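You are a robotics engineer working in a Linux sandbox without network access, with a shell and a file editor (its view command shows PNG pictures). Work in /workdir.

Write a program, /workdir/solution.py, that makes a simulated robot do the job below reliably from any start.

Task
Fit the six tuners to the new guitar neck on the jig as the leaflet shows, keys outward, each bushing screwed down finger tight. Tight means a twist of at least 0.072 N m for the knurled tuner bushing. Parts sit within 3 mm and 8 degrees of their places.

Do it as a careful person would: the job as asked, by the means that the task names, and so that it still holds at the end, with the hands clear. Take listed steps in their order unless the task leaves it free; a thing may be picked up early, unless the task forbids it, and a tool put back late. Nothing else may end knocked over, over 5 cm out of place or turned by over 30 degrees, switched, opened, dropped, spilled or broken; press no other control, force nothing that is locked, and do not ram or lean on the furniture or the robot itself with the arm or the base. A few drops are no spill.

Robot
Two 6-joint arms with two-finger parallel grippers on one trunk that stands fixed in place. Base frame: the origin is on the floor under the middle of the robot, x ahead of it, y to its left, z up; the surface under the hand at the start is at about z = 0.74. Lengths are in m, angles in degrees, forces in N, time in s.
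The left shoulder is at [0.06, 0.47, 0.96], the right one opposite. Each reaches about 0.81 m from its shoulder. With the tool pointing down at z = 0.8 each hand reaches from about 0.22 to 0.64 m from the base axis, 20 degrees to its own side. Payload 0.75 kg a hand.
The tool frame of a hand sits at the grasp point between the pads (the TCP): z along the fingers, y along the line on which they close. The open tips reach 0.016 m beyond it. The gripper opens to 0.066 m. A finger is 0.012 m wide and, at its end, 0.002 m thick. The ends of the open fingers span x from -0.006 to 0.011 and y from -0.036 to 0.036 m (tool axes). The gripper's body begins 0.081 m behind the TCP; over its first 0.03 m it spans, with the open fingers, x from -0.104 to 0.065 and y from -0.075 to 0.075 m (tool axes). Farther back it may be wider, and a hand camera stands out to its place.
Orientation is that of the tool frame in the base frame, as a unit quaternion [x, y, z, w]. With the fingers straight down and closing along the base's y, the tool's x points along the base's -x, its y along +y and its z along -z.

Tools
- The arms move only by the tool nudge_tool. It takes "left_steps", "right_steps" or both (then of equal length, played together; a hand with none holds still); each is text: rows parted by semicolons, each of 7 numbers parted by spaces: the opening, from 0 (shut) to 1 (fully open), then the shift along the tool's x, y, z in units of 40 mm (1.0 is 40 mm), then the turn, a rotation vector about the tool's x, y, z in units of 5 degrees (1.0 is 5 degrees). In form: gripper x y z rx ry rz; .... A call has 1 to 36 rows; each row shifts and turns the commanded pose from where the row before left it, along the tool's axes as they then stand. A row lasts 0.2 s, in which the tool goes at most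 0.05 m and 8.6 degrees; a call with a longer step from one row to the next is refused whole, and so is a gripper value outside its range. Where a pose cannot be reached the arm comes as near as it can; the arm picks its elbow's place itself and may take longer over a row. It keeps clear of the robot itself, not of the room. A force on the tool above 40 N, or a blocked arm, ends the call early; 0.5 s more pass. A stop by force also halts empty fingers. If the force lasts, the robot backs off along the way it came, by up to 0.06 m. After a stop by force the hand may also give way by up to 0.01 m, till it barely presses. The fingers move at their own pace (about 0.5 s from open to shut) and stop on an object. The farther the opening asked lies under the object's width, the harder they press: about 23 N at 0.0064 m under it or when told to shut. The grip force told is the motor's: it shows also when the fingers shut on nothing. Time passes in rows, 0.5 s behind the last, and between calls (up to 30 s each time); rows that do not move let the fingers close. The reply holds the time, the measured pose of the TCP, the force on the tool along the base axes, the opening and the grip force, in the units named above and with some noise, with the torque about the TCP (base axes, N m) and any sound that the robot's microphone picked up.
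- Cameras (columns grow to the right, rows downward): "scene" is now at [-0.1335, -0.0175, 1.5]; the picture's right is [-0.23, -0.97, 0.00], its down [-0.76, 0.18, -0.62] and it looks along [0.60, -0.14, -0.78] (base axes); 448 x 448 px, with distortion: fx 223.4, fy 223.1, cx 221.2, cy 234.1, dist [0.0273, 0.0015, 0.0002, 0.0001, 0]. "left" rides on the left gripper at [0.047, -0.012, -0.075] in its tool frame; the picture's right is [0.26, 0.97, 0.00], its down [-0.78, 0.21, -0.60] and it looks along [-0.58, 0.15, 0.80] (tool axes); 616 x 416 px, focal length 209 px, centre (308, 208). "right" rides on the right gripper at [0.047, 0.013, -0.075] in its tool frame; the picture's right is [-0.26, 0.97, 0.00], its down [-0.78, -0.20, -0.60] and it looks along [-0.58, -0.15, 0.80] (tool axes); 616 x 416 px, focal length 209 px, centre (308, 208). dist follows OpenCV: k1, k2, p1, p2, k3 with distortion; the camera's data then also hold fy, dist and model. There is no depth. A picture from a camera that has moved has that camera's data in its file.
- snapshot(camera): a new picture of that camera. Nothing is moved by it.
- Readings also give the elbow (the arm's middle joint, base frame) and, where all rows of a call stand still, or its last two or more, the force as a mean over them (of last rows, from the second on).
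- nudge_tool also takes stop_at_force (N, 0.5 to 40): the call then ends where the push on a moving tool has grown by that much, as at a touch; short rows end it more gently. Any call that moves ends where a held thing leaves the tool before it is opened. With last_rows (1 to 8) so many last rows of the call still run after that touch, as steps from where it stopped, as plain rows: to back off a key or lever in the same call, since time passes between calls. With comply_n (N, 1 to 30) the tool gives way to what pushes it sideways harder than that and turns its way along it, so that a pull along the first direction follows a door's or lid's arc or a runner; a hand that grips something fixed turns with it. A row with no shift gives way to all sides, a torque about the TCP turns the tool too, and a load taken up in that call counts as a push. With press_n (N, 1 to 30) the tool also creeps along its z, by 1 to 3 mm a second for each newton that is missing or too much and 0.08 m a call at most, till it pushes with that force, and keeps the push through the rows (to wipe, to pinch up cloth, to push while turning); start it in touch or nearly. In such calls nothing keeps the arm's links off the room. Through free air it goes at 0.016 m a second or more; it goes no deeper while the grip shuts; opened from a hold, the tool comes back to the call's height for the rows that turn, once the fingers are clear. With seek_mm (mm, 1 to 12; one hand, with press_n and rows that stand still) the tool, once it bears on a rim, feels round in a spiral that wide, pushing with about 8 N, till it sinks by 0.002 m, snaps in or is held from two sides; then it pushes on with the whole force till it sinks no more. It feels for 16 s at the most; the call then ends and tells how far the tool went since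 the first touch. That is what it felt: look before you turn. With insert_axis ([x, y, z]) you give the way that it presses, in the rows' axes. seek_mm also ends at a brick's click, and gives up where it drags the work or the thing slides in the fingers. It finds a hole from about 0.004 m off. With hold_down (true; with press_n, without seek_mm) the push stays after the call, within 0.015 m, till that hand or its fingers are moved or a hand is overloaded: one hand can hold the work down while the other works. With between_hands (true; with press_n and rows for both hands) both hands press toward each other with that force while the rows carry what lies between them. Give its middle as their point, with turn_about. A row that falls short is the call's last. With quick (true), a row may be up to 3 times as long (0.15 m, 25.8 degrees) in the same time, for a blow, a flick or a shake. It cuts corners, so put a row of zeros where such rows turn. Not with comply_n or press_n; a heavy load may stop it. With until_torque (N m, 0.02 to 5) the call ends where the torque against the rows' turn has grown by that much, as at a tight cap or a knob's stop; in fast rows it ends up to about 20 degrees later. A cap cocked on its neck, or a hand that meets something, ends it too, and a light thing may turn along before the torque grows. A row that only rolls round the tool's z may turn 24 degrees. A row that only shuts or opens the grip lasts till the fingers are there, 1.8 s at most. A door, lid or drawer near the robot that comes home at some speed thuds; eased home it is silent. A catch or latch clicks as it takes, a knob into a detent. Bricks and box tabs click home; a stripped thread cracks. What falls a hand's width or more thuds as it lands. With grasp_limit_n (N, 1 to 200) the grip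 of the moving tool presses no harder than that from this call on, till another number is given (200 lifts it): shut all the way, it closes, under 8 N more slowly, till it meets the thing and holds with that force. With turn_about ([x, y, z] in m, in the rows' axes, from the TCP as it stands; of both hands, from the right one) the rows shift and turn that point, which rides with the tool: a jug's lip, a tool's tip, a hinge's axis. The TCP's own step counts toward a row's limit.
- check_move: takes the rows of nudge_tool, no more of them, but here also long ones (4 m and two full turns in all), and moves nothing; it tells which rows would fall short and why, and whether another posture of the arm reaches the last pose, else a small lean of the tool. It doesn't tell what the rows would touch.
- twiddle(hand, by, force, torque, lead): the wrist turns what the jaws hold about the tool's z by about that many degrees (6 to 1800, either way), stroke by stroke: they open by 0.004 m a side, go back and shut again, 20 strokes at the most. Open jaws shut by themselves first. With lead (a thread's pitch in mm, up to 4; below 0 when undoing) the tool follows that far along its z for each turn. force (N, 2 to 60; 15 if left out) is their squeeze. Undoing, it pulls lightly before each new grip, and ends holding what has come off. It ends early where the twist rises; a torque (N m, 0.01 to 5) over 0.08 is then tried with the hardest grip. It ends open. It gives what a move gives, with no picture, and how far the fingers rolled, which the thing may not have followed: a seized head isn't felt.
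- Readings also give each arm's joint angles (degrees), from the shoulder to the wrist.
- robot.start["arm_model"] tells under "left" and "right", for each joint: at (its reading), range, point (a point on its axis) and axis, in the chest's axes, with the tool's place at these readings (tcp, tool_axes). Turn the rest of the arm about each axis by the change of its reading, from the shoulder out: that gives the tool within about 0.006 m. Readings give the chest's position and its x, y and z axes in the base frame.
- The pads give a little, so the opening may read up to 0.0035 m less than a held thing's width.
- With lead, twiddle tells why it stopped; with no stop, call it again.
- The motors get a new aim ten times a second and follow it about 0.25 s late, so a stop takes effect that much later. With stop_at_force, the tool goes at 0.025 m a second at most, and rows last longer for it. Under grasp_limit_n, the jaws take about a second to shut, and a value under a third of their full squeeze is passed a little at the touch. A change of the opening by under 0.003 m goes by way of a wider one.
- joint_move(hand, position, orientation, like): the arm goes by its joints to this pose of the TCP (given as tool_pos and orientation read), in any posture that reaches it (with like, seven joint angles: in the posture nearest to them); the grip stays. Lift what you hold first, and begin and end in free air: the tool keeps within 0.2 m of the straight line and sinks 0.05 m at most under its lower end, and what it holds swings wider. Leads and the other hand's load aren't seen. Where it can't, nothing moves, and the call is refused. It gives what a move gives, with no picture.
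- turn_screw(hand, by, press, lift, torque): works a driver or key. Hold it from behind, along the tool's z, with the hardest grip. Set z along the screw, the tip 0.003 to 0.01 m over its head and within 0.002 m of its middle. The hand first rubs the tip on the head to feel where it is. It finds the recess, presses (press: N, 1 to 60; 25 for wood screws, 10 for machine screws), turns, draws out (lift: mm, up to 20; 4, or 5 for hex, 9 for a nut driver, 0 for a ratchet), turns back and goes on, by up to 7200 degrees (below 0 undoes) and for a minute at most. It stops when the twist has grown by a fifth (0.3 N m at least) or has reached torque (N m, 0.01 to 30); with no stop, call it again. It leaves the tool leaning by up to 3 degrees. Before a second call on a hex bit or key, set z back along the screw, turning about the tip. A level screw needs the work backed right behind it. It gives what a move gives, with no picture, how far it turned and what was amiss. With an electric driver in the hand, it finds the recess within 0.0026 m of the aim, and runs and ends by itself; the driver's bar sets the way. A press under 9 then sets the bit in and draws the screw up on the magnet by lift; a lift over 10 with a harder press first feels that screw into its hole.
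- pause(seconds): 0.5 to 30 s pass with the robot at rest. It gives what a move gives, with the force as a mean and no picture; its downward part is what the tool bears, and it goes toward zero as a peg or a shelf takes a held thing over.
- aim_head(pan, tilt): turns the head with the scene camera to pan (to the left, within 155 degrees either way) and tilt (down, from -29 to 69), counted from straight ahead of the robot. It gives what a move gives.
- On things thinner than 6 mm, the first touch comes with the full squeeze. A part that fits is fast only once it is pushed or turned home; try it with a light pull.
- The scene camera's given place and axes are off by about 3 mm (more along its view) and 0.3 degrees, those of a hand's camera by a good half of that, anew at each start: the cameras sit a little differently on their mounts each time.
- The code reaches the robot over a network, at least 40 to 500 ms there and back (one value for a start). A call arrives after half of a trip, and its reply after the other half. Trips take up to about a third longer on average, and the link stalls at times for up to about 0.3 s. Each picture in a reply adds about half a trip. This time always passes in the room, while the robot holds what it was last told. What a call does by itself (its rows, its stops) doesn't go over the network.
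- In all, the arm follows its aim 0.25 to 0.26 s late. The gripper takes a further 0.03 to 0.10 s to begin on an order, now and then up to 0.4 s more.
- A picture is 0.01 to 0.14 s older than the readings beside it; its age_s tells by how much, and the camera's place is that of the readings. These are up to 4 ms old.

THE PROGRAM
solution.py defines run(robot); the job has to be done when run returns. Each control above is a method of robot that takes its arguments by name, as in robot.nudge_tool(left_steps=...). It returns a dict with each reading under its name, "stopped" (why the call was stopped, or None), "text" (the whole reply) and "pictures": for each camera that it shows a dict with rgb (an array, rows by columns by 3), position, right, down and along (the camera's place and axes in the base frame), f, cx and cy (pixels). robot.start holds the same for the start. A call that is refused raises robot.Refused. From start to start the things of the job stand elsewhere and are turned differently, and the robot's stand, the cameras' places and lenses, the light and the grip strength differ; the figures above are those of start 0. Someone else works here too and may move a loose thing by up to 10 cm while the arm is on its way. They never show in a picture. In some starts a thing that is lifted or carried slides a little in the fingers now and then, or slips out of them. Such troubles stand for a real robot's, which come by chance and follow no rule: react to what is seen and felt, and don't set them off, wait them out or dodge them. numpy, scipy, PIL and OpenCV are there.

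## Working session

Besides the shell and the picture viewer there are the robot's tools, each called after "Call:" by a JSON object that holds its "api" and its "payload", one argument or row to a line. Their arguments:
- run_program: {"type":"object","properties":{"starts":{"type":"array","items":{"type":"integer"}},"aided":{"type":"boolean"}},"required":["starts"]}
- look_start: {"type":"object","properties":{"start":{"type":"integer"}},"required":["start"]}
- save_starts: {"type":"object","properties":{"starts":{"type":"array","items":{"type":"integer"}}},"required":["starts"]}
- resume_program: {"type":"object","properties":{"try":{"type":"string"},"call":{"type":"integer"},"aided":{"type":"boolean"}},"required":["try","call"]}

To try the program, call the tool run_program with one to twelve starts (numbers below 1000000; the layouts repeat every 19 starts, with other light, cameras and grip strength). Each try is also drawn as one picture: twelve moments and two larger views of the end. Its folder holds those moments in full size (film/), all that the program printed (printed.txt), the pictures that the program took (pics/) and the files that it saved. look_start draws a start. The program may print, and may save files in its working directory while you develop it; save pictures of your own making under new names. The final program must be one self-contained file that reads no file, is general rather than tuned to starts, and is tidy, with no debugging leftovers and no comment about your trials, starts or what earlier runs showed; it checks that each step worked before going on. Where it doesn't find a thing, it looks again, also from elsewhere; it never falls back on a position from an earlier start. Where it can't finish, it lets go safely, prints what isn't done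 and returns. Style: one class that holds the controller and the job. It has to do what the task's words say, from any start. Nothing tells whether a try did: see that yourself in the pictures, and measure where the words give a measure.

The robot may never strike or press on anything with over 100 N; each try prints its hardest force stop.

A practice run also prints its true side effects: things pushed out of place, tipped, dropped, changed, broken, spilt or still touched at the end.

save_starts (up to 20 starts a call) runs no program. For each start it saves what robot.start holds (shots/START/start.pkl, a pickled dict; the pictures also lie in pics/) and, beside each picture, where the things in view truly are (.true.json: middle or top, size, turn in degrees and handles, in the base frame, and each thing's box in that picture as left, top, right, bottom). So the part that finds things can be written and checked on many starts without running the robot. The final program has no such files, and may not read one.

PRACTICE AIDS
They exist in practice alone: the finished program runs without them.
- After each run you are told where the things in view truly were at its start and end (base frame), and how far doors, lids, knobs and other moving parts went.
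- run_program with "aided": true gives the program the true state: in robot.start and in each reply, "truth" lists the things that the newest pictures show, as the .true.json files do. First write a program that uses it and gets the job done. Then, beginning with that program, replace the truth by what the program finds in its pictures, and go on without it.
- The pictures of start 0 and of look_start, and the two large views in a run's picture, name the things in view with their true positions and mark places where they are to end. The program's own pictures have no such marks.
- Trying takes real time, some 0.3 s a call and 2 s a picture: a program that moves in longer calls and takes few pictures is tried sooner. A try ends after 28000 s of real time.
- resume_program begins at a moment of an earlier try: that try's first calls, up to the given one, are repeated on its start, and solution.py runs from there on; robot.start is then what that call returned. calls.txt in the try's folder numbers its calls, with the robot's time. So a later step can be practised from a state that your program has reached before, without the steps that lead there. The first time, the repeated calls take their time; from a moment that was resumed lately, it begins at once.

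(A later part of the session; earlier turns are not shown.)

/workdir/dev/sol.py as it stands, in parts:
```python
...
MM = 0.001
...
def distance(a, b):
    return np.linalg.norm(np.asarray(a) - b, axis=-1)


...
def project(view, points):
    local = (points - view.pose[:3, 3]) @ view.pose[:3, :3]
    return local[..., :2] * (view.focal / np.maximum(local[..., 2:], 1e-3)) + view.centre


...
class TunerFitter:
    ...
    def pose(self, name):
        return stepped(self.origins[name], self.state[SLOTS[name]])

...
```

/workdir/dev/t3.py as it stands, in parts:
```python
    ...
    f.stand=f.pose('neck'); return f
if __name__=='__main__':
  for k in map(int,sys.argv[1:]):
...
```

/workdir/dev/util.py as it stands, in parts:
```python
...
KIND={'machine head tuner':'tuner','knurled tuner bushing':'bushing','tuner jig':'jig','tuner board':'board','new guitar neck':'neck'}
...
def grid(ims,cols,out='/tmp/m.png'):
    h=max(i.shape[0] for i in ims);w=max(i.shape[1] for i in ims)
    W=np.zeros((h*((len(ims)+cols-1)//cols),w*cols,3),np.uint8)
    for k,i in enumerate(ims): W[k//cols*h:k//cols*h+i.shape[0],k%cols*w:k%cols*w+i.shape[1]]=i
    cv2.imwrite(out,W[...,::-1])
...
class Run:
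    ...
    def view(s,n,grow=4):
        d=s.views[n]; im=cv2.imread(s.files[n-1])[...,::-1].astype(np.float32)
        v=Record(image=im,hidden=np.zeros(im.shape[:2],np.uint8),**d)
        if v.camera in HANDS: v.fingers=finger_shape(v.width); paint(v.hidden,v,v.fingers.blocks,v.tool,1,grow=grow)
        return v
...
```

Call:
{"api": "run_program", "payload": {
  "starts": [19,22,24,25,28,29,30,32,34,35,36,27],
  "aided": true
}}

```text
start 19: the program ran to its end; ended at 144 s after 74 calls; force stops 0; side effects: none; picture: runs/018_start19/film.png
truly, at the start (base frame, m): machine head tuner middle [0.49, 0.169, 0.772], turned 178.0 degrees; machine head tuner middle [0.64, 0.23, 0.76], turned -125.0 degrees; machine head tuner middle [0.295, -0.042, 0.76], turned 162.0 degrees; machine head tuner middle [0.413, 0.078, 0.772], turned -175.0 degrees; machine head tuner middle [0.469, -0.096, 0.76], turned -177.0 degrees; machine head tuner middle [0.305, 0.087, 0.76], turned -148.0 degrees; new guitar neck middle [0.391, -0.297, 0.781], turned -91.0 degrees; knurled tuner bushing middle [0.34, 0.263, 0.747], turned 8.0 degrees; knurled tuner bushing middle [0.391, 0.304, 0.748], turned -148.0 degrees; knurled tuner bushing middle [0.435, 0.238, 0.76], turned -23.0 degrees; knurled tuner bushing middle [0.319, 0.179, 0.748], turned -39.0 degrees; knurled tuner bushing middle [0.502, 0.285, 0.748], turned -179.0 degrees; knurled tuner bushing middle [0.449, 0.177, 0.76], turned 36.0 degrees; tuner board middle [0.475, 0.165, 0.749], turned -90.0 degrees; neck board middle [0.391, -0.319, 0.756], turned -91.0 degrees; tuner jig middle [0.545, -0.275, 0.759], turned -90.0 degrees
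truly, at the end (base frame, m): machine head tuner middle [0.49, 0.169, 0.772], turned 178.0 degrees; machine head tuner middle [0.64, 0.23, 0.76], turned -125.0 degrees; machine head tuner middle [0.295, -0.042, 0.76], turned 162.0 degrees; machine head tuner middle [0.413, 0.078, 0.772], turned -175.0 degrees; machine head tuner middle [0.469, -0.096, 0.76], turned -177.0 degrees; machine head tuner middle [0.305, 0.087, 0.76], turned -148.0 degrees; new guitar neck middle [0.391, -0.297, 0.781], turned -91.0 degrees; red mini plug middle [0.724, 0.232, 0.745], turned 90.0 degrees; red mini plug middle [0.724, 0.268, 0.745], turned 90.0 degrees; red mini plug middle [0.724, 0.198, 0.745], turned 90.0 degrees; red mini plug middle [0.724, 0.302, 0.745], turned 90.0 degrees; red mini plug middle [0.724, 0.162, 0.745], turned 90.0 degrees; red mini plug middle [0.724, 0.338, 0.745], turned 90.0 degrees; yellow mini plug middle [0.724, 0.372, 0.745], turned 90.0 degrees; red harness lead middle [0.799, 0.25, 0.742]; red harness lead middle [0.799, 0.18, 0.742]

start 22: the program ran to its end; ended at 168 s after 74 calls; force stops 0; side effects: none; picture: runs/018_start22/film.png
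truly, at the start (base frame, m): machine head tuner middle [0.523, 0.297, 0.748], turned 99.0 degrees; machine head tuner middle [0.46, 0.013, 0.76], turned -161.0 degrees; machine head tuner middle [0.49, 0.12, 0.772], turned 46.0 degrees; machine head tuner middle [0.411, 0.319, 0.76], turned -41.0 degrees; machine head tuner middle [0.438, 0.274, 0.763], turned 92.0 degrees; machine head tuner middle [0.644, 0.183, 0.76], turned -106.0 degrees; new guitar neck middle [0.374, -0.316, 0.781], turned -89.0 degrees; knurled tuner bushing middle [0.407, 0.134, 0.76], turned 14.0 degrees; knurled tuner bushing middle [0.315, 0.155, 0.748], turned -175.0 degrees; knurled tuner bushing middle [0.293, -0.163, 0.748], turned -63.0 degrees; knurled tuner bushing middle [0.648, 0.092, 0.748], turned -54.0 degrees; knurled tuner bushing middle [0.618, 0.244, 0.748], turned -73.0 degrees; knurled tuner bushing middle [0.428, 0.15, 0.76], turned -151.0 degrees; neck board middle [0.375, -0.338, 0.756], turned -89.0 degrees; tuner board middle [0.475, 0.165, 0.749], turned -90.0 degrees; tuner jig middle [0.545, -0.275, 0.759], turned -90.0 degrees
truly, at the end (base frame, m): machine head tuner middle [0.523, 0.297, 0.748], turned 99.0 degrees; machine head tuner middle [0.46, 0.013, 0.76], turned -161.0 degrees; machine head tuner middle [0.49, 0.12, 0.772], turned 46.0 degrees; machine head tuner middle [0.411, 0.319, 0.76], turned -41.0 degrees; machine head tuner middle [0.438, 0.274, 0.763], turned 92.0 degrees; machine head tuner middle [0.644, 0.183, 0.76], turned -106.0 degrees; new guitar neck middle [0.374, -0.316, 0.781], turned -89.0 degrees; knurled tuner bushing middle [0.293, -0.163, 0.748], turned -63.0 degrees; knurled tuner bushing middle [0.618, 0.244, 0.748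], turned -73.0 degrees; knurled tuner bushing middle [0.428, 0.15, 0.76], turned -151.0 degrees; tuner board middle [0.475, 0.165, 0.749], turned -90.0 degrees; red mini plug middle [0.724, 0.302, 0.745], turned 90.0 degrees; red mini plug middle [0.724, 0.268, 0.745], turned 90.0 degrees; red mini plug middle [0.724, 0.232, 0.745], turned 90.0 degrees; red mini plug middle [0.724, 0.198, 0.745], turned 90.0 degrees; red mini plug middle [0.724, 0.162, 0.745], turned 90.0 degrees

start 24: the program ran to its end; ended at 140 s after 72 calls; force stops 0; side effects: none; picture: runs/018_start24/film.png
truly, at the start (base frame, m): machine head tuner middle [0.42, 0.098, 0.772], turned 152.0 degrees; machine head tuner middle [0.503, 0.119, 0.772], turned 153.0 degrees; machine head tuner middle [0.397, 0.27, 0.766], turned -152.0 degrees; machine head tuner middle [0.629, 0.203, 0.762], turned -7.0 degrees; machine head tuner middle [0.627, 0.1, 0.766], turned 67.0 degrees; machine head tuner middle [0.305, 0.194, 0.76], turned -136.0 degrees; new guitar neck middle [0.374, -0.277, 0.781], turned -91.0 degrees; knurled tuner bushing middle [0.488, 0.311, 0.748], turned 45.0 degrees; knurled tuner bushing middle [0.557, 0.31, 0.748], turned -156.0 degrees; knurled tuner bushing middle [0.633, 0.054, 0.748], turned -140.0 degrees; knurled tuner bushing middle [0.452, 0.281, 0.748], turned -81.0 degrees; knurled tuner bushing middle [0.363, 0.154, 0.76], turned 147.0 degrees; tuner board middle [0.475, 0.165, 0.749], turned -90.0 degrees; neck board middle [0.373, -0.3, 0.756], turned -91.0 degrees; tuner jig middle [0.545, -0.275, 0.759], turned -90.0 degrees
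truly, at the end (base frame, m): machine head tuner middle [0.42, 0.098, 0.772], turned 152.0 degrees; machine head tuner middle [0.503, 0.119, 0.772], turned 153.0 degrees; machine head tuner middle [0.397, 0.27, 0.766], turned -152.0 degrees; machine head tuner middle [0.629, 0.203, 0.762], turned -7.0 degrees; machine head tuner middle [0.627, 0.1, 0.766], turned 67.0 degrees; machine head tuner middle [0.305, 0.194, 0.76], turned -136.0 degrees; new guitar neck middle [0.374, -0.277, 0.781], turned -91.0 degrees; knurled tuner bushing middle [0.557, 0.31, 0.748], turned -156.0 degrees; red mini plug middle [0.724, 0.302, 0.745], turned 90.0 degrees; red mini plug middle [0.724, 0.338, 0.745], turned 90.0 degrees; red mini plug middle [0.724, 0.268, 0.745], turned 90.0 degrees; yellow mini plug middle [0.724, 0.372, 0.745], turned 90.0 degrees; tuner board middle [0.475, 0.165, 0.749], turned -90.0 degrees; red mini plug middle [0.724, 0.232, 0.745], turned 90.0 degrees; red mini plug middle [0.724, 0.198, 0.745], turned 90.0 degrees; red harness lead middle [0.799, 0.32, 0.742]

start 25: the program ran to its end; ended at 154 s after 72 calls; force stops 0; side effects: none; picture: runs/018_start25/film.png
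truly, at the start (base frame, m): machine head tuner middle [0.374, 0.324, 0.76], turned 166.0 degrees; machine head tuner middle [0.468, 0.16, 0.772], turned -30.0 degrees; machine head tuner middle [0.658, 0.132, 0.772], turned -159.0 degrees; machine head tuner middle [0.659, 0.325, 0.76], turned -96.0 degrees; machine head tuner middle [0.648, 0.188, 0.772], turned 78.0 degrees; machine head tuner middle [0.44, 0.327, 0.76], turned 89.0 degrees; new guitar neck middle [0.428, -0.266, 0.781], turned -83.0 degrees; knurled tuner bushing middle [0.625, 0.246, 0.76], turned 78.0 degrees; knurled tuner bushing middle [0.532, 0.296, 0.76], turned -159.0 degrees; knurled tuner bushing middle [0.573, 0.239, 0.76], turned -60.0 degrees; knurled tuner bushing middle [0.484, 0.363, 0.748], turned 63.0 degrees; knurled tuner bushing middle [0.355, 0.238, 0.748], turned 2.0 degrees; knurled tuner bushing middle [0.359, 0.273, 0.747], turned -19.0 degrees; tuner board middle [0.525, 0.215, 0.749], turned -90.0 degrees; neck board middle [0.431, -0.288, 0.756], turned -83.0 degrees; tuner jig middle [0.595, -0.225, 0.759], turned -90.0 degrees
truly, at the end (base frame, m): machine head tuner middle [0.374, 0.324, 0.76], turned 166.0 degrees; machine head tuner middle [0.468, 0.16, 0.772], turned -30.0 degrees; machine head tuner middle [0.658, 0.132, 0.772], turned -159.0 degrees; machine head tuner middle [0.659, 0.325, 0.76], turned -96.0 degrees; machine head tuner middle [0.648, 0.188, 0.772], turned 78.0 degrees; machine head tuner middle [0.44, 0.327, 0.76], turned 89.0 degrees; new guitar neck middle [0.428, -0.266, 0.781], turned -83.0 degrees; knurled tuner bushing middle [0.625, 0.246, 0.76], turned 78.0 degrees; knurled tuner bushing middle [0.484, 0.363, 0.748],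 turned 63.0 degrees; tuner board middle [0.525, 0.215, 0.749], turned -90.0 degrees; red mini plug middle [0.774, 0.352, 0.745], turned 90.0 degrees; red mini plug middle [0.774, 0.388, 0.745], turned 90.0 degrees; red mini plug middle [0.774, 0.318, 0.745], turned 90.0 degrees; yellow mini plug middle [0.774, 0.422, 0.745], turned 90.0 degrees; red mini plug middle [0.774, 0.282, 0.745], turned 90.0 degrees; yellow mini plug middle [0.774, 0.458, 0.745], turned 90.0 degrees

start 28: the program ran to its end; ended at 148 s after 72 calls; force stops 0; side effects: none; picture: runs/018_start28/film.png
truly, at the start (base frame, m): machine head tuner middle [0.416, 0.184, 0.747], turned -100.0 degrees; machine head tuner middle [0.426, 0.363, 0.772], turned 104.0 degrees; machine head tuner middle [0.344, 0.293, 0.76], turned -167.0 degrees; machine head tuner middle [0.677, 0.266, 0.765], turned 136.0 degrees; machine head tuner middle [0.478, 0.209, 0.76], turned -76.0 degrees; machine head tuner middle [0.703, 0.345, 0.76], turned -25.0 degrees; new guitar neck middle [0.454, -0.171, 0.781], turned -90.0 degrees; knurled tuner bushing middle [0.51, 0.457, 0.748], turned -80.0 degrees; knurled tuner bushing middle [0.384, 0.411, 0.747], turned 45.0 degrees; knurled tuner bushing middle [0.365, 0.108, 0.748], turned 115.0 degrees; knurled tuner bushing middle [0.34, 0.233, 0.748], turned -136.0 degrees; knurled tuner bushing middle [0.438, 0.457, 0.748], turned -47.0 degrees; knurled tuner bushing middle [0.655, 0.421, 0.747], turned 173.0 degrees; tuner board middle [0.525, 0.315, 0.749], turned -90.0 degrees; neck board middle [0.454, -0.194, 0.756], turned -90.0 degrees; red mini plug middle [0.774, 0.382, 0.745], turned 90.0 degrees
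truly, at the end (base frame, m): machine head tuner middle [0.416, 0.184, 0.747], turned -100.0 degrees; machine head tuner middle [0.426, 0.363, 0.772], turned 104.0 degrees; machine head tuner middle [0.344, 0.293, 0.76], turned -167.0 degrees; machine head tuner middle [0.677, 0.266, 0.765], turned 136.0 degrees; machine head tuner middle [0.478, 0.209, 0.76], turned -76.0 degrees; machine head tuner middle [0.703, 0.345, 0.76], turned -25.0 degrees; new guitar neck middle [0.454, -0.171, 0.781], turned -90.0 degrees; knurled tuner bushing middle [0.51, 0.457, 0.748], turned -80.0 degrees; knurled tuner bushing middle [0.655, 0.421, 0.747], turned 173.0 degrees; tuner board middle [0.525, 0.315, 0.749], turned -90.0 degrees; red mini plug middle [0.774, 0.452, 0.745], turned 90.0 degrees; red mini plug middle [0.774, 0.488, 0.745], turned 90.0 degrees; red mini plug middle [0.774, 0.418, 0.745], turned 90.0 degrees; yellow mini plug middle [0.774, 0.522, 0.745], turned 90.0 degrees; red mini plug middle [0.774, 0.382, 0.745], turned 90.0 degrees; yellow mini plug middle [0.774, 0.558, 0.745], turned 90.0 degrees

start 29: the program ran to its end; ended at 179 s after 74 calls; force stops 0; side effects: none; picture: runs/018_start29/film.png
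truly, at the start (base frame, m): machine head tuner middle [0.591, 0.231, 0.76], turned -140.0 degrees; machine head tuner middle [0.394, 0.253, 0.76], turned 4.0 degrees; machine head tuner middle [0.534, 0.159, 0.772], turned -100.0 degrees; machine head tuner middle [0.309, 0.071, 0.76], turned -137.0 degrees; machine head tuner middle [0.639, 0.029, 0.76], turned 22.0 degrees; machine head tuner middle [0.465, 0.223, 0.765], turned -138.0 degrees; new guitar neck middle [0.385, -0.373, 0.781], turned -89.0 degrees; knurled tuner bushing middle [0.435, 0.121, 0.76], turned -77.0 degrees; knurled tuner bushing middle [0.466, -0.091, 0.748], turned -35.0 degrees; knurled tuner bushing middle [0.293, -0.082, 0.748], turned 46.0 degrees; neck board middle [0.385, -0.395, 0.756], turned -89.0 degrees; tuner jig middle [0.545, -0.325, 0.759], turned -90.0 degrees; tuner board middle [0.475, 0.115, 0.749], turned -90.0 degrees; tuner leaflet middle [0.786, -0.242, 0.873], turned -71.0 degrees
truly, at the end (base frame, m): machine head tuner middle [0.591, 0.231, 0.76], turned -140.0 degrees; machine head tuner middle [0.394, 0.253, 0.76], turned 4.0 degrees; machine head tuner middle [0.534, 0.159, 0.772], turned -100.0 degrees; machine head tuner middle [0.309, 0.071, 0.76], turned -137.0 degrees; machine head tuner middle [0.639, 0.029, 0.76], turned 22.0 degrees; machine head tuner middle [0.465, 0.223, 0.765], turned -138.0 degrees; new guitar neck middle [0.385, -0.373, 0.781], turned -89.0 degrees; knurled tuner bushing middle [0.621, 0.141, 0.747], turned -90.0 degrees; knurled tuner bushing middle [0.466, -0.091, 0.748], turned -35.0 degrees; red mini plug middle [0.724, 0.252, 0.745], turned 90.0 degrees; red mini plug middle [0.724, 0.218, 0.745], turned 90.0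 degrees; red mini plug middle [0.724, 0.288, 0.745], turned 90.0 degrees; red mini plug middle [0.724, 0.182, 0.745], turned 90.0 degrees; yellow mini plug middle [0.724, 0.322, 0.745], turned 90.0 degrees; red mini plug middle [0.724, 0.148, 0.745], turned 90.0 degrees; tuner board middle [0.475, 0.115, 0.749], turned -90.0 degrees

start 30: the program ran to its end; ended at 111 s after 72 calls; force stops 0; side effects: none; picture: runs/018_start30/film.png
truly, at the start (base frame, m): machine head tuner middle [0.519, 0.216, 0.772], turned -16.0 degrees; machine head tuner middle [0.627, 0.266, 0.76], turned -176.0 degrees; machine head tuner middle [0.3, 0.237, 0.76], turned -38.0 degrees; machine head tuner middle [0.329, 0.303, 0.76], turned -1.0 degrees; machine head tuner middle [0.419, 0.401, 0.747], turned -94.0 degrees; machine head tuner middle [0.352, 0.384, 0.76], turned 173.0 degrees; new guitar neck middle [0.379, -0.224, 0.781], turned -88.0 degrees; knurled tuner bushing middle [0.305, 0.139, 0.748], turned -123.0 degrees; knurled tuner bushing middle [0.422, 0.16, 0.748], turned -143.0 degrees; knurled tuner bushing middle [0.523, 0.413, 0.748], turned 88.0 degrees; knurled tuner bushing middle [0.514, 0.378, 0.748], turned 12.0 degrees; knurled tuner bushing middle [0.56, 0.394, 0.748], turned -48.0 degrees; knurled tuner bushing middle [0.559, 0.249, 0.76], turned -133.0 degrees; tuner board middle [0.475, 0.265, 0.749], turned -90.0 degrees; neck board middle [0.38, -0.247, 0.756], turned -88.0 degrees; tuner jig middle [0.545, -0.175, 0.759], turned -90.0 degrees
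truly, at the end (base frame, m): machine head tuner middle [0.519, 0.216, 0.772], turned -16.0 degrees; machine head tuner middle [0.681, 0.222, 0.76], turned -116.0 degrees; machine head tuner middle [0.3, 0.237, 0.76], turned -38.0 degrees; machine head tuner middle [0.329, 0.303, 0.76], turned -1.0 degrees; machine head tuner middle [0.419, 0.401, 0.747], turned -94.0 degrees; machine head tuner middle [0.352, 0.384, 0.76], turned 173.0 degrees; new guitar neck middle [0.379, -0.224, 0.781], turned -88.0 degrees; knurled tuner bushing middle [0.523, 0.413, 0.748], turned 88.0 degrees; knurled tuner bushing middle [0.514, 0.378, 0.748], turned 12.0 degrees; knurled tuner bushing middle [0.56, 0.394, 0.748], turned -48.0 degrees; knurled tuner bushing middle [0.559, 0.249, 0.76], turned -133.0 degrees; tuner board middle [0.475, 0.265, 0.749], turned -90.0 degrees; red mini plug middle [0.724, 0.438, 0.745], turned 90.0 degrees; red mini plug middle [0.724, 0.402, 0.745], turned 90.0 degrees; yellow mini plug middle [0.724, 0.472, 0.745], turned 90.0 degrees; red mini plug middle [0.724, 0.368, 0.745], turned 90.0 degrees

start 32: the program ran to its end; ended at 154 s after 74 calls; force stops 0; side effects: none; picture: runs/018_start32/film.png
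truly, at the start (base frame, m): machine head tuner middle [0.393, 0.31, 0.76], turned 53.0 degrees; machine head tuner middle [0.314, 0.203, 0.764], turned 126.0 degrees; machine head tuner middle [0.633, 0.111, 0.764], turned -130.0 degrees; machine head tuner middle [0.475, 0.217, 0.772], turned -60.0 degrees; machine head tuner middle [0.515, 0.281, 0.76], turned 135.0 degrees; machine head tuner middle [0.611, 0.297, 0.751], turned 52.0 degrees; new guitar neck middle [0.38, -0.287, 0.781], turned -90.0 degrees; knurled tuner bushing middle [0.464, 0.172, 0.76], turned 35.0 degrees; knurled tuner bushing middle [0.313, 0.001, 0.748], turned -30.0 degrees; knurled tuner bushing middle [0.533, 0.151, 0.76], turned -171.0 degrees; knurled tuner bushing middle [0.456, -0.053, 0.748], turned 159.0 degrees; knurled tuner bushing middle [0.309, 0.1, 0.747], turned -99.0 degrees; tuner board middle [0.474, 0.166, 0.749], turned -88.0 degrees; neck board middle [0.38, -0.31, 0.756], turned -90.0 degrees; tuner jig middle [0.545, -0.275, 0.759], turned -90.0 degrees
truly, at the end (base frame, m): machine head tuner middle [0.393, 0.31, 0.76], turned 53.0 degrees; machine head tuner middle [0.314, 0.203, 0.764], turned 126.0 degrees; machine head tuner middle [0.633, 0.111, 0.764], turned -130.0 degrees; machine head tuner middle [0.475, 0.217, 0.772], turned -60.0 degrees; machine head tuner middle [0.515, 0.281, 0.76], turned 135.0 degrees; machine head tuner middle [0.611, 0.297, 0.751], turned 52.0 degrees; new guitar neck middle [0.38, -0.287, 0.781], turned -90.0 degrees; knurled tuner bushing middle [0.533, 0.151, 0.76], turned -171.0 degrees; knurled tuner bushing middle [0.456, -0.053, 0.748], turned 159.0 degrees; red mini plug middle [0.724, 0.338, 0.745], turned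 90.0 degrees; red mini plug middle [0.724, 0.302, 0.745], turned 90.0 degrees; yellow mini plug middle [0.724, 0.372, 0.745], turned 90.0 degrees; red mini plug middle [0.724, 0.268, 0.745], turned 90.0 degrees; yellow mini plug middle [0.724, 0.408, 0.745], turned 90.0 degrees; red mini plug middle [0.724, 0.232, 0.745], turned 90.0 degrees; red mini plug middle [0.724, 0.198, 0.745], turned 90.0 degrees

start 34: the program ran to its end; ended at 157 s after 72 calls; force stops 0; side effects: none; picture: runs/018_start34/film.png
truly, at the start (base frame, m): machine head tuner middle [0.42, 0.294, 0.747], turned -72.0 degrees; machine head tuner middle [0.634, 0.103, 0.76], turned 13.0 degrees; machine head tuner middle [0.347, 0.201, 0.772], turned -24.0 degrees; machine head tuner middle [0.556, 0.187, 0.772], turned 96.0 degrees; machine head tuner middle [0.639, 0.179, 0.76], turned -103.0 degrees; machine head tuner middle [0.537, 0.056, 0.763], turned 87.0 degrees; new guitar neck middle [0.394, -0.352, 0.781], turned -93.0 degrees; knurled tuner bushing middle [0.467, 0.266, 0.747], turned -179.0 degrees; knurled tuner bushing middle [0.41, 0.061, 0.748], turned 55.0 degrees; tuner jig middle [0.545, -0.275, 0.759], turned -90.0 degrees; neck board middle [0.392, -0.375, 0.756], turned -93.0 degrees; tuner leaflet middle [0.773, -0.188, 0.873], turned -94.0 degrees
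truly, at the end (base frame, m): machine head tuner middle [0.42, 0.294, 0.747], turned -72.0 degrees; machine head tuner middle [0.634, 0.103, 0.76], turned 13.0 degrees; machine head tuner middle [0.347, 0.201, 0.772], turned -24.0 degrees; machine head tuner middle [0.556, 0.187, 0.772], turned 96.0 degrees; machine head tuner middle [0.639, 0.179, 0.76], turned -103.0 degrees; machine head tuner middle [0.537, 0.056, 0.763], turned 87.0 degrees; new guitar neck middle [0.394, -0.352, 0.781], turned -93.0 degrees; knurled tuner bushing middle [0.638, 0.249, 0.748], turned -156.0 degrees; red mini plug middle [0.724, 0.268, 0.745], turned 90.0 degrees; red mini plug middle [0.724, 0.232, 0.745], turned 90.0 degrees; red mini plug middle [0.724, 0.302, 0.745], turned 90.0 degrees; red mini plug middle [0.724, 0.198, 0.745], turned 90.0 degrees; red mini plug middle [0.724, 0.338, 0.745], turned 90.0 degrees; red mini plug middle [0.724, 0.162, 0.745], turned 90.0 degrees; yellow mini plug middle [0.724, 0.372, 0.745], turned 90.0 degrees; yellow mini plug middle [0.724, 0.408, 0.745], turned 90.0 degrees

start 35: the program ran to its end; ended at 155 s after 74 calls; force stops 0; side effects: none; picture: runs/018_start35/film.png
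truly, at the start (base frame, m): machine head tuner middle [0.509, 0.216, 0.772], turned 173.0 degrees; machine head tuner middle [0.616, 0.261, 0.772], turned 171.0 degrees; machine head tuner middle [0.546, 0.36, 0.76], turned -64.0 degrees; machine head tuner middle [0.371, 0.165, 0.751], turned 152.0 degrees; machine head tuner middle [0.468, 0.354, 0.76], turned -174.0 degrees; machine head tuner middle [0.662, 0.186, 0.772], turned -67.0 degrees; new guitar neck middle [0.427, -0.251, 0.781], turned -90.0 degrees; knurled tuner bushing middle [0.502, -0.082, 0.748], turned -150.0 degrees; knurled tuner bushing middle [0.512, 0.057, 0.748], turned 162.0 degrees; knurled tuner bushing middle [0.355, 0.033, 0.748], turned -42.0 degrees; knurled tuner bushing middle [0.581, 0.314, 0.748], turned -27.0 degrees; knurled tuner bushing middle [0.656, 0.258, 0.76], turned -95.0 degrees; neck board middle [0.427, -0.273, 0.756], turned -90.0 degrees; tuner jig middle [0.595, -0.225, 0.759], turned -90.0 degrees; tuner board middle [0.55, 0.209, 0.749], turned -86.0 degrees
truly, at the end (base frame, m): machine head tuner middle [0.509, 0.216, 0.772], turned 173.0 degrees; machine head tuner middle [0.616, 0.261, 0.772], turned 171.0 degrees; machine head tuner middle [0.546, 0.36, 0.76], turned -64.0 degrees; machine head tuner middle [0.371, 0.165, 0.751], turned 152.0 degrees; machine head tuner middle [0.468, 0.354, 0.76], turned -174.0 degrees; machine head tuner middle [0.662, 0.186, 0.772], turned -67.0 degrees; new guitar neck middle [0.427, -0.251, 0.781], turned -90.0 degrees; knurled tuner bushing middle [0.581, 0.314, 0.748], turned -27.0 degrees; tuner board middle [0.55, 0.209, 0.749], turned -86.0 degrees; red mini plug middle [0.774, 0.388, 0.745], turned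 90.0 degrees; red mini plug middle [0.774, 0.352, 0.745], turned 90.0 degrees; yellow mini plug middle [0.774, 0.422, 0.745], turned 90.0 degrees; red mini plug middle [0.774, 0.318, 0.745], turned 90.0 degrees; yellow mini plug middle [0.774, 0.458, 0.745], turned 90.0 degrees; red mini plug middle [0.774, 0.282, 0.745], turned 90.0 degrees; red mini plug middle [0.774, 0.248, 0.745], turned 90.0 degrees

start 36: the program ran to its end; ended at 133 s after 72 calls; force stops 0; side effects: none; picture: runs/018_start36/film.png
truly, at the start (base frame, m): machine head tuner middle [0.302, 0.17, 0.76], turned -20.0 degrees; machine head tuner middle [0.304, 0.232, 0.751], turned 59.0 degrees; machine head tuner middle [0.643, 0.171, 0.76], turned 154.0 degrees; machine head tuner middle [0.454, 0.314, 0.766], turned 134.0 degrees; machine head tuner middle [0.528, 0.313, 0.766], turned -128.0 degrees; machine head tuner middle [0.357, 0.353, 0.76], turned -168.0 degrees; new guitar neck middle [0.412, -0.304, 0.781], turned -89.0 degrees; knurled tuner bushing middle [0.301, 0.058, 0.748], turned -135.0 degrees; knurled tuner bushing middle [0.46, 0.203, 0.76], turned -52.0 degrees; knurled tuner bushing middle [0.45, 0.127, 0.76], turned -90.0 degrees; knurled tuner bushing middle [0.549, 0.169, 0.76], turned 119.0 degrees; knurled tuner bushing middle [0.483, 0.111, 0.748], turned 180.0 degrees; tuner board middle [0.475, 0.215, 0.749], turned -90.0 degrees; neck board middle [0.412, -0.326, 0.756], turned -89.0 degrees; tuner jig middle [0.545, -0.225, 0.759], turned -90.0 degrees; red mini plug middle [0.724, 0.212, 0.745], turned 90.0 degrees
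truly, at the end (base frame, m): machine head tuner middle [0.302, 0.17, 0.76], turned -20.0 degrees; machine head tuner middle [0.304, 0.232, 0.751], turned 59.0 degrees; machine head tuner middle [0.643, 0.171, 0.76], turned 154.0 degrees; machine head tuner middle [0.454, 0.314, 0.766], turned 134.0 degrees; machine head tuner middle [0.528, 0.313, 0.766], turned -128.0 degrees; machine head tuner middle [0.357, 0.353, 0.76], turned -168.0 degrees; new guitar neck middle [0.412, -0.304, 0.781], turned -89.0 degrees; knurled tuner bushing middle [0.46, 0.203, 0.76], turned -52.0 degrees; knurled tuner bushing middle [0.549, 0.169, 0.76], turned 119.0 degrees; knurled tuner bushing middle [0.483, 0.111, 0.748], turned 180.0 degrees; tuner board middle [0.475, 0.215, 0.749], turned -90.0 degrees; red mini plug middle [0.724, 0.318, 0.745], turned 90.0 degrees; red mini plug middle [0.724, 0.282, 0.745], turned 90.0 degrees; red mini plug middle [0.724, 0.248, 0.745], turned 90.0 degrees; red mini plug middle [0.724, 0.212, 0.745], turned 90.0 degrees; yellow mini plug middle [0.724, 0.422, 0.745], turned 90.0 degrees

start 27: the program ran to its end; ended at 141 s after 72 calls; force stops 0; side effects: none; picture: runs/018_start27/film.png
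truly, at the start (base frame, m): machine head tuner middle [0.618, 0.237, 0.767], turned 77.0 degrees; machine head tuner middle [0.539, 0.238, 0.772], turned 64.0 degrees; machine head tuner middle [0.639, 0.072, 0.76], turned -107.0 degrees; machine head tuner middle [0.345, 0.306, 0.76], turned -167.0 degrees; machine head tuner middle [0.434, 0.321, 0.76], turned -27.0 degrees; machine head tuner middle [0.319, 0.207, 0.764], turned 47.0 degrees; new guitar neck middle [0.392, -0.309, 0.781], turned -92.0 degrees; knurled tuner bushing middle [0.391, 0.121, 0.76], turned -2.0 degrees; knurled tuner bushing middle [0.522, 0.147, 0.76], turned -178.0 degrees; knurled tuner bushing middle [0.359, 0.043, 0.747], turned -9.0 degrees; knurled tuner bushing middle [0.461, 0.205, 0.76], turned -115.0 degrees; knurled tuner bushing middle [0.486, 0.108, 0.76], turned 35.0 degrees; knurled tuner bushing middle [0.308, 0.096, 0.748], turned 136.0 degrees; tuner board middle [0.475, 0.165, 0.749], turned -90.0 degrees; neck board middle [0.391, -0.331, 0.756], turned -92.0 degrees
truly, at the end (base frame, m): machine head tuner middle [0.618, 0.237, 0.767], turned 77.0 degrees; machine head tuner middle [0.539, 0.238, 0.772], turned 64.0 degrees; machine head tuner middle [0.639, 0.072, 0.76], turned -107.0 degrees; machine head tuner middle [0.345, 0.306, 0.76], turned -167.0 degrees; machine head tuner middle [0.434, 0.321, 0.76], turned -27.0 degrees; machine head tuner middle [0.319, 0.207, 0.764], turned 47.0 degrees; new guitar neck middle [0.392, -0.309, 0.781], turned -92.0 degrees; knurled tuner bushing middle [0.522, 0.147, 0.76], turned -178.0 degrees; red mini plug middle [0.724, 0.268, 0.745], turned 90.0 degrees; red mini plug middle [0.724, 0.232, 0.745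], turned 90.0 degrees; red mini plug middle [0.724, 0.302, 0.745], turned 90.0 degrees; red mini plug middle [0.724, 0.198, 0.745], turned 90.0 degrees; tuner board middle [0.475, 0.165, 0.749], turned -90.0 degrees; red mini plug middle [0.724, 0.338, 0.745], turned 90.0 degrees; red mini plug middle [0.724, 0.162, 0.745], turned 90.0 degrees; yellow mini plug middle [0.724, 0.372, 0.745], turned 90.0 degrees
```

```bash
cd /workdir
for k in 19 22 24 25 28 29 30 32 34 35 36 27; do echo "== $k: $(grep -c PART runs/018_start$k/log.txt) parts-views; $(grep -E '!|MISHAP|Error' runs/018_start$k/log.txt | head -3)"; grep ' look ' runs/018_start$k/log.txt | sed -E 's/.*look [0-9]+ (l|r)[a-z]+ /\1:/; s/ [0-9.]+s$//; s/0\././g' | head -10 | tr '\n' '|'; echo; done
```

```text
== 19: 24 parts-views; 
r:j.85 n.83 b.99|r:j.74 b.96|r:j.73 n.89|r:j.70 b.97 n.80|l:b.95 n.84 j.81|l:j.76 n.71 b.87|l:b.99 j.76|l:b.99|l:b.97 n.90|l:j.78 b.96 n.90|
== 22: 24 parts-views; 
r:j.85 n.79 b.99|r:j.75 b1.00|r:j.74 n.89|r:j.78 b.99 n.97|l:b.98 j.82 n.80|l:j.69 b.98 n.70|l:b.99 j.66|l:b.99|l:b.99 n.85|l:j.77 b.99 n.92|
== 24: 24 parts-views; 
r:j.85 n.80 b.98|r:j.75 b.96|r:j.74 n.86|r:j.75 b.97 n.82|l:b.93 j.81 n.73|l:j.70 b.97 n.62|l:b.97 j.65|l:b.96|l:b.93 n.90|l:j.78 b.94 n.89|
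== 25: 24 parts-views; 
r:j.82 b.98 n.95|r:j.65 b.96|r:j.69 n.84|r:j.72 b.97|l:b.90 n.76 j.80|l:j.70 b.69 n.75|l:b.85 j.71|l:b.97|l:b.95 n.74|l:j.78 b.94 n.92|
== 28: 24 parts-views; 
r:j.79 n.89 b.95|r:j.61 b.92 n.87|r:j.70 n.81|r:b.98 j.67 n.89|l:j.80 b.98 n.85|l:j.77 n.73 b.98|l:b1.00 j.72|l:b.99|l:b.99 n.90|l:j.80 n.66 b.99|
== 29: 24 parts-views; 
r:j.82 n.61 b.96|r:j.74 b.98|r:j.67 n.74|r:j.69 b.98 n.69|l:b.98 j.78 n.86|l:j.75 n.69 b.99|l:j.72 b.97|l:b.99|l:b.98 n.70|l:j.77 b.99 n.94|
== 30: 24 parts-views; 
r:j.82 b.99 n.84|r:j.70 b1.00|r:j.77 n.87|r:j.85 b.99 n.86|l:j.80 b.98|l:j.78 b.98 n.76|l:b.99 j.76|l:b.99|l:b.99 n.76|l:j.79 b.99 n.66|
== 32: 24 parts-views; 
r:j.83 n.72 b.97|r:j.75 b.99|r:j.67 n.78|r:j.68 b.97 n.83|l:b.98 j.80 n.78|l:j.80 n.72 b.97|l:j.85 b.96|l:b.99|l:b.98 n.88|l:j.78 b.99 n.91|
== 34: 24 parts-views; 
r:j.85 n.81 b.99|r:j.81 b.99|r:j.84 n.90|r:j.89 b.93 n.93|l:b.96 j.83 n.86|l:j.79 n.81 b.98|l:b.98 j.78|l:b.96|l:b.94 n.84|l:j.76 b.97|
== 35: 24 parts-views; 
r:j.82 b.98 n.82|r:j.66 b.97|r:j.70 n.82|r:j.71 b.95 n.78|l:j.79 b.94 n.87|l:j.69 b.91 n.69|l:j.71 b.93|l:b.97|l:b.97 j.69 n.79|l:j.74 b.95 n.86|
== 36: 24 parts-views; 
r:j.85 n.81 b.93|r:j.70 b.91|r:j.82 n.89|r:j.84 b.95 n.78|l:j.81 b.94 n.85|l:j.74 n.79 b.97|l:j.82 b.94|l:b.91|l:b.92 n.81|l:j.74 b.95|
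== 27: 24 parts-views; 
r:j.86 n.83 b.87|r:j.76 b1.00|r:j.76 n.89|r:j.80 b.91 n.74|l:b.93 j.78 n.76|l:j.71 n.62 b.98|l:b.87 j.63|l:b.90|l:b.93 n.84|l:j.77 b.91 n.87|
```

```bash
cd /workdir/dev; cat > d18.py <<'E'
from util import *
import re
STARTS=[19,22,24,25,28,29,30,32,34,35,36,27]
def load(k):
    R=Run(f'018_start{k}'); f=TunerFitter.__new__(TunerFitter)
    class Record_(Record): pass
    vars(f).update(pickle.load(open(f'/workdir/runs/018_start{k}/ck_survey.pkl','rb'))); f.parts=[]
    P=[]
    for l in open(f'/workdir/runs/018_start{k}/log.txt'):
        m=re.search(r'PART (\w+) ([\d.]+) (\d+) \[(.*?)\]',l)
        if m:
            c=np.array(m[4].split(),float)*MM
            if P and distance(P[-1].point,c)<1e-4: P[-1].views.append(int(m[3]))
            else: P.append(Record(kind=m[1],tilt=float(m[2]),views=[int(m[3])],point=c))
    T={}
    for v in R.views.values():
        for t in v['truth'] or []:
            if KIND.get(t['name']) in('tuner','bushing'): T[tuple(t['centre'])]=t
    for p in P: p.truth=min((t for t in T.values() if KIND[t['name']]==p.kind),key=lambda t:distance(np.array(t['centre'])+f.gauge,p.point)); p.centre=p.truth['centre']+f.gauge
    return R,f,P
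if __name__=='__main__':
    import sys
    ims=[]
    for k in STARTS:
        R,f,P=load(k)
        for p in [p for p in P if p.kind==sys.argv[1]]:
            for n in p.views:
                v=R.view(n); u=project(v,p.centre); h=int((.036 if p.kind=='tuner' else .016)*209/((p.centre-v.pose[:3,3])@v.pose[:3,2]))
                im=cv2.resize(cv2.getRectSubPix(v.image,(2*h,2*h),tuple(map(float,u))),(130,130),interpolation=cv2.INTER_CUBIC).clip(0,255).astype(np.uint8)
                cv2.putText(im,'%d/%d %d'%(k,n,p.tilt),(2,10),0,.35,(0,255,255),1); ims.append(im)
    grid(ims,12)
E
python d18.py tuner; cp /tmp/m.png /tmp/m1.png; python d18.py bushing
```

```text
(no output)
```

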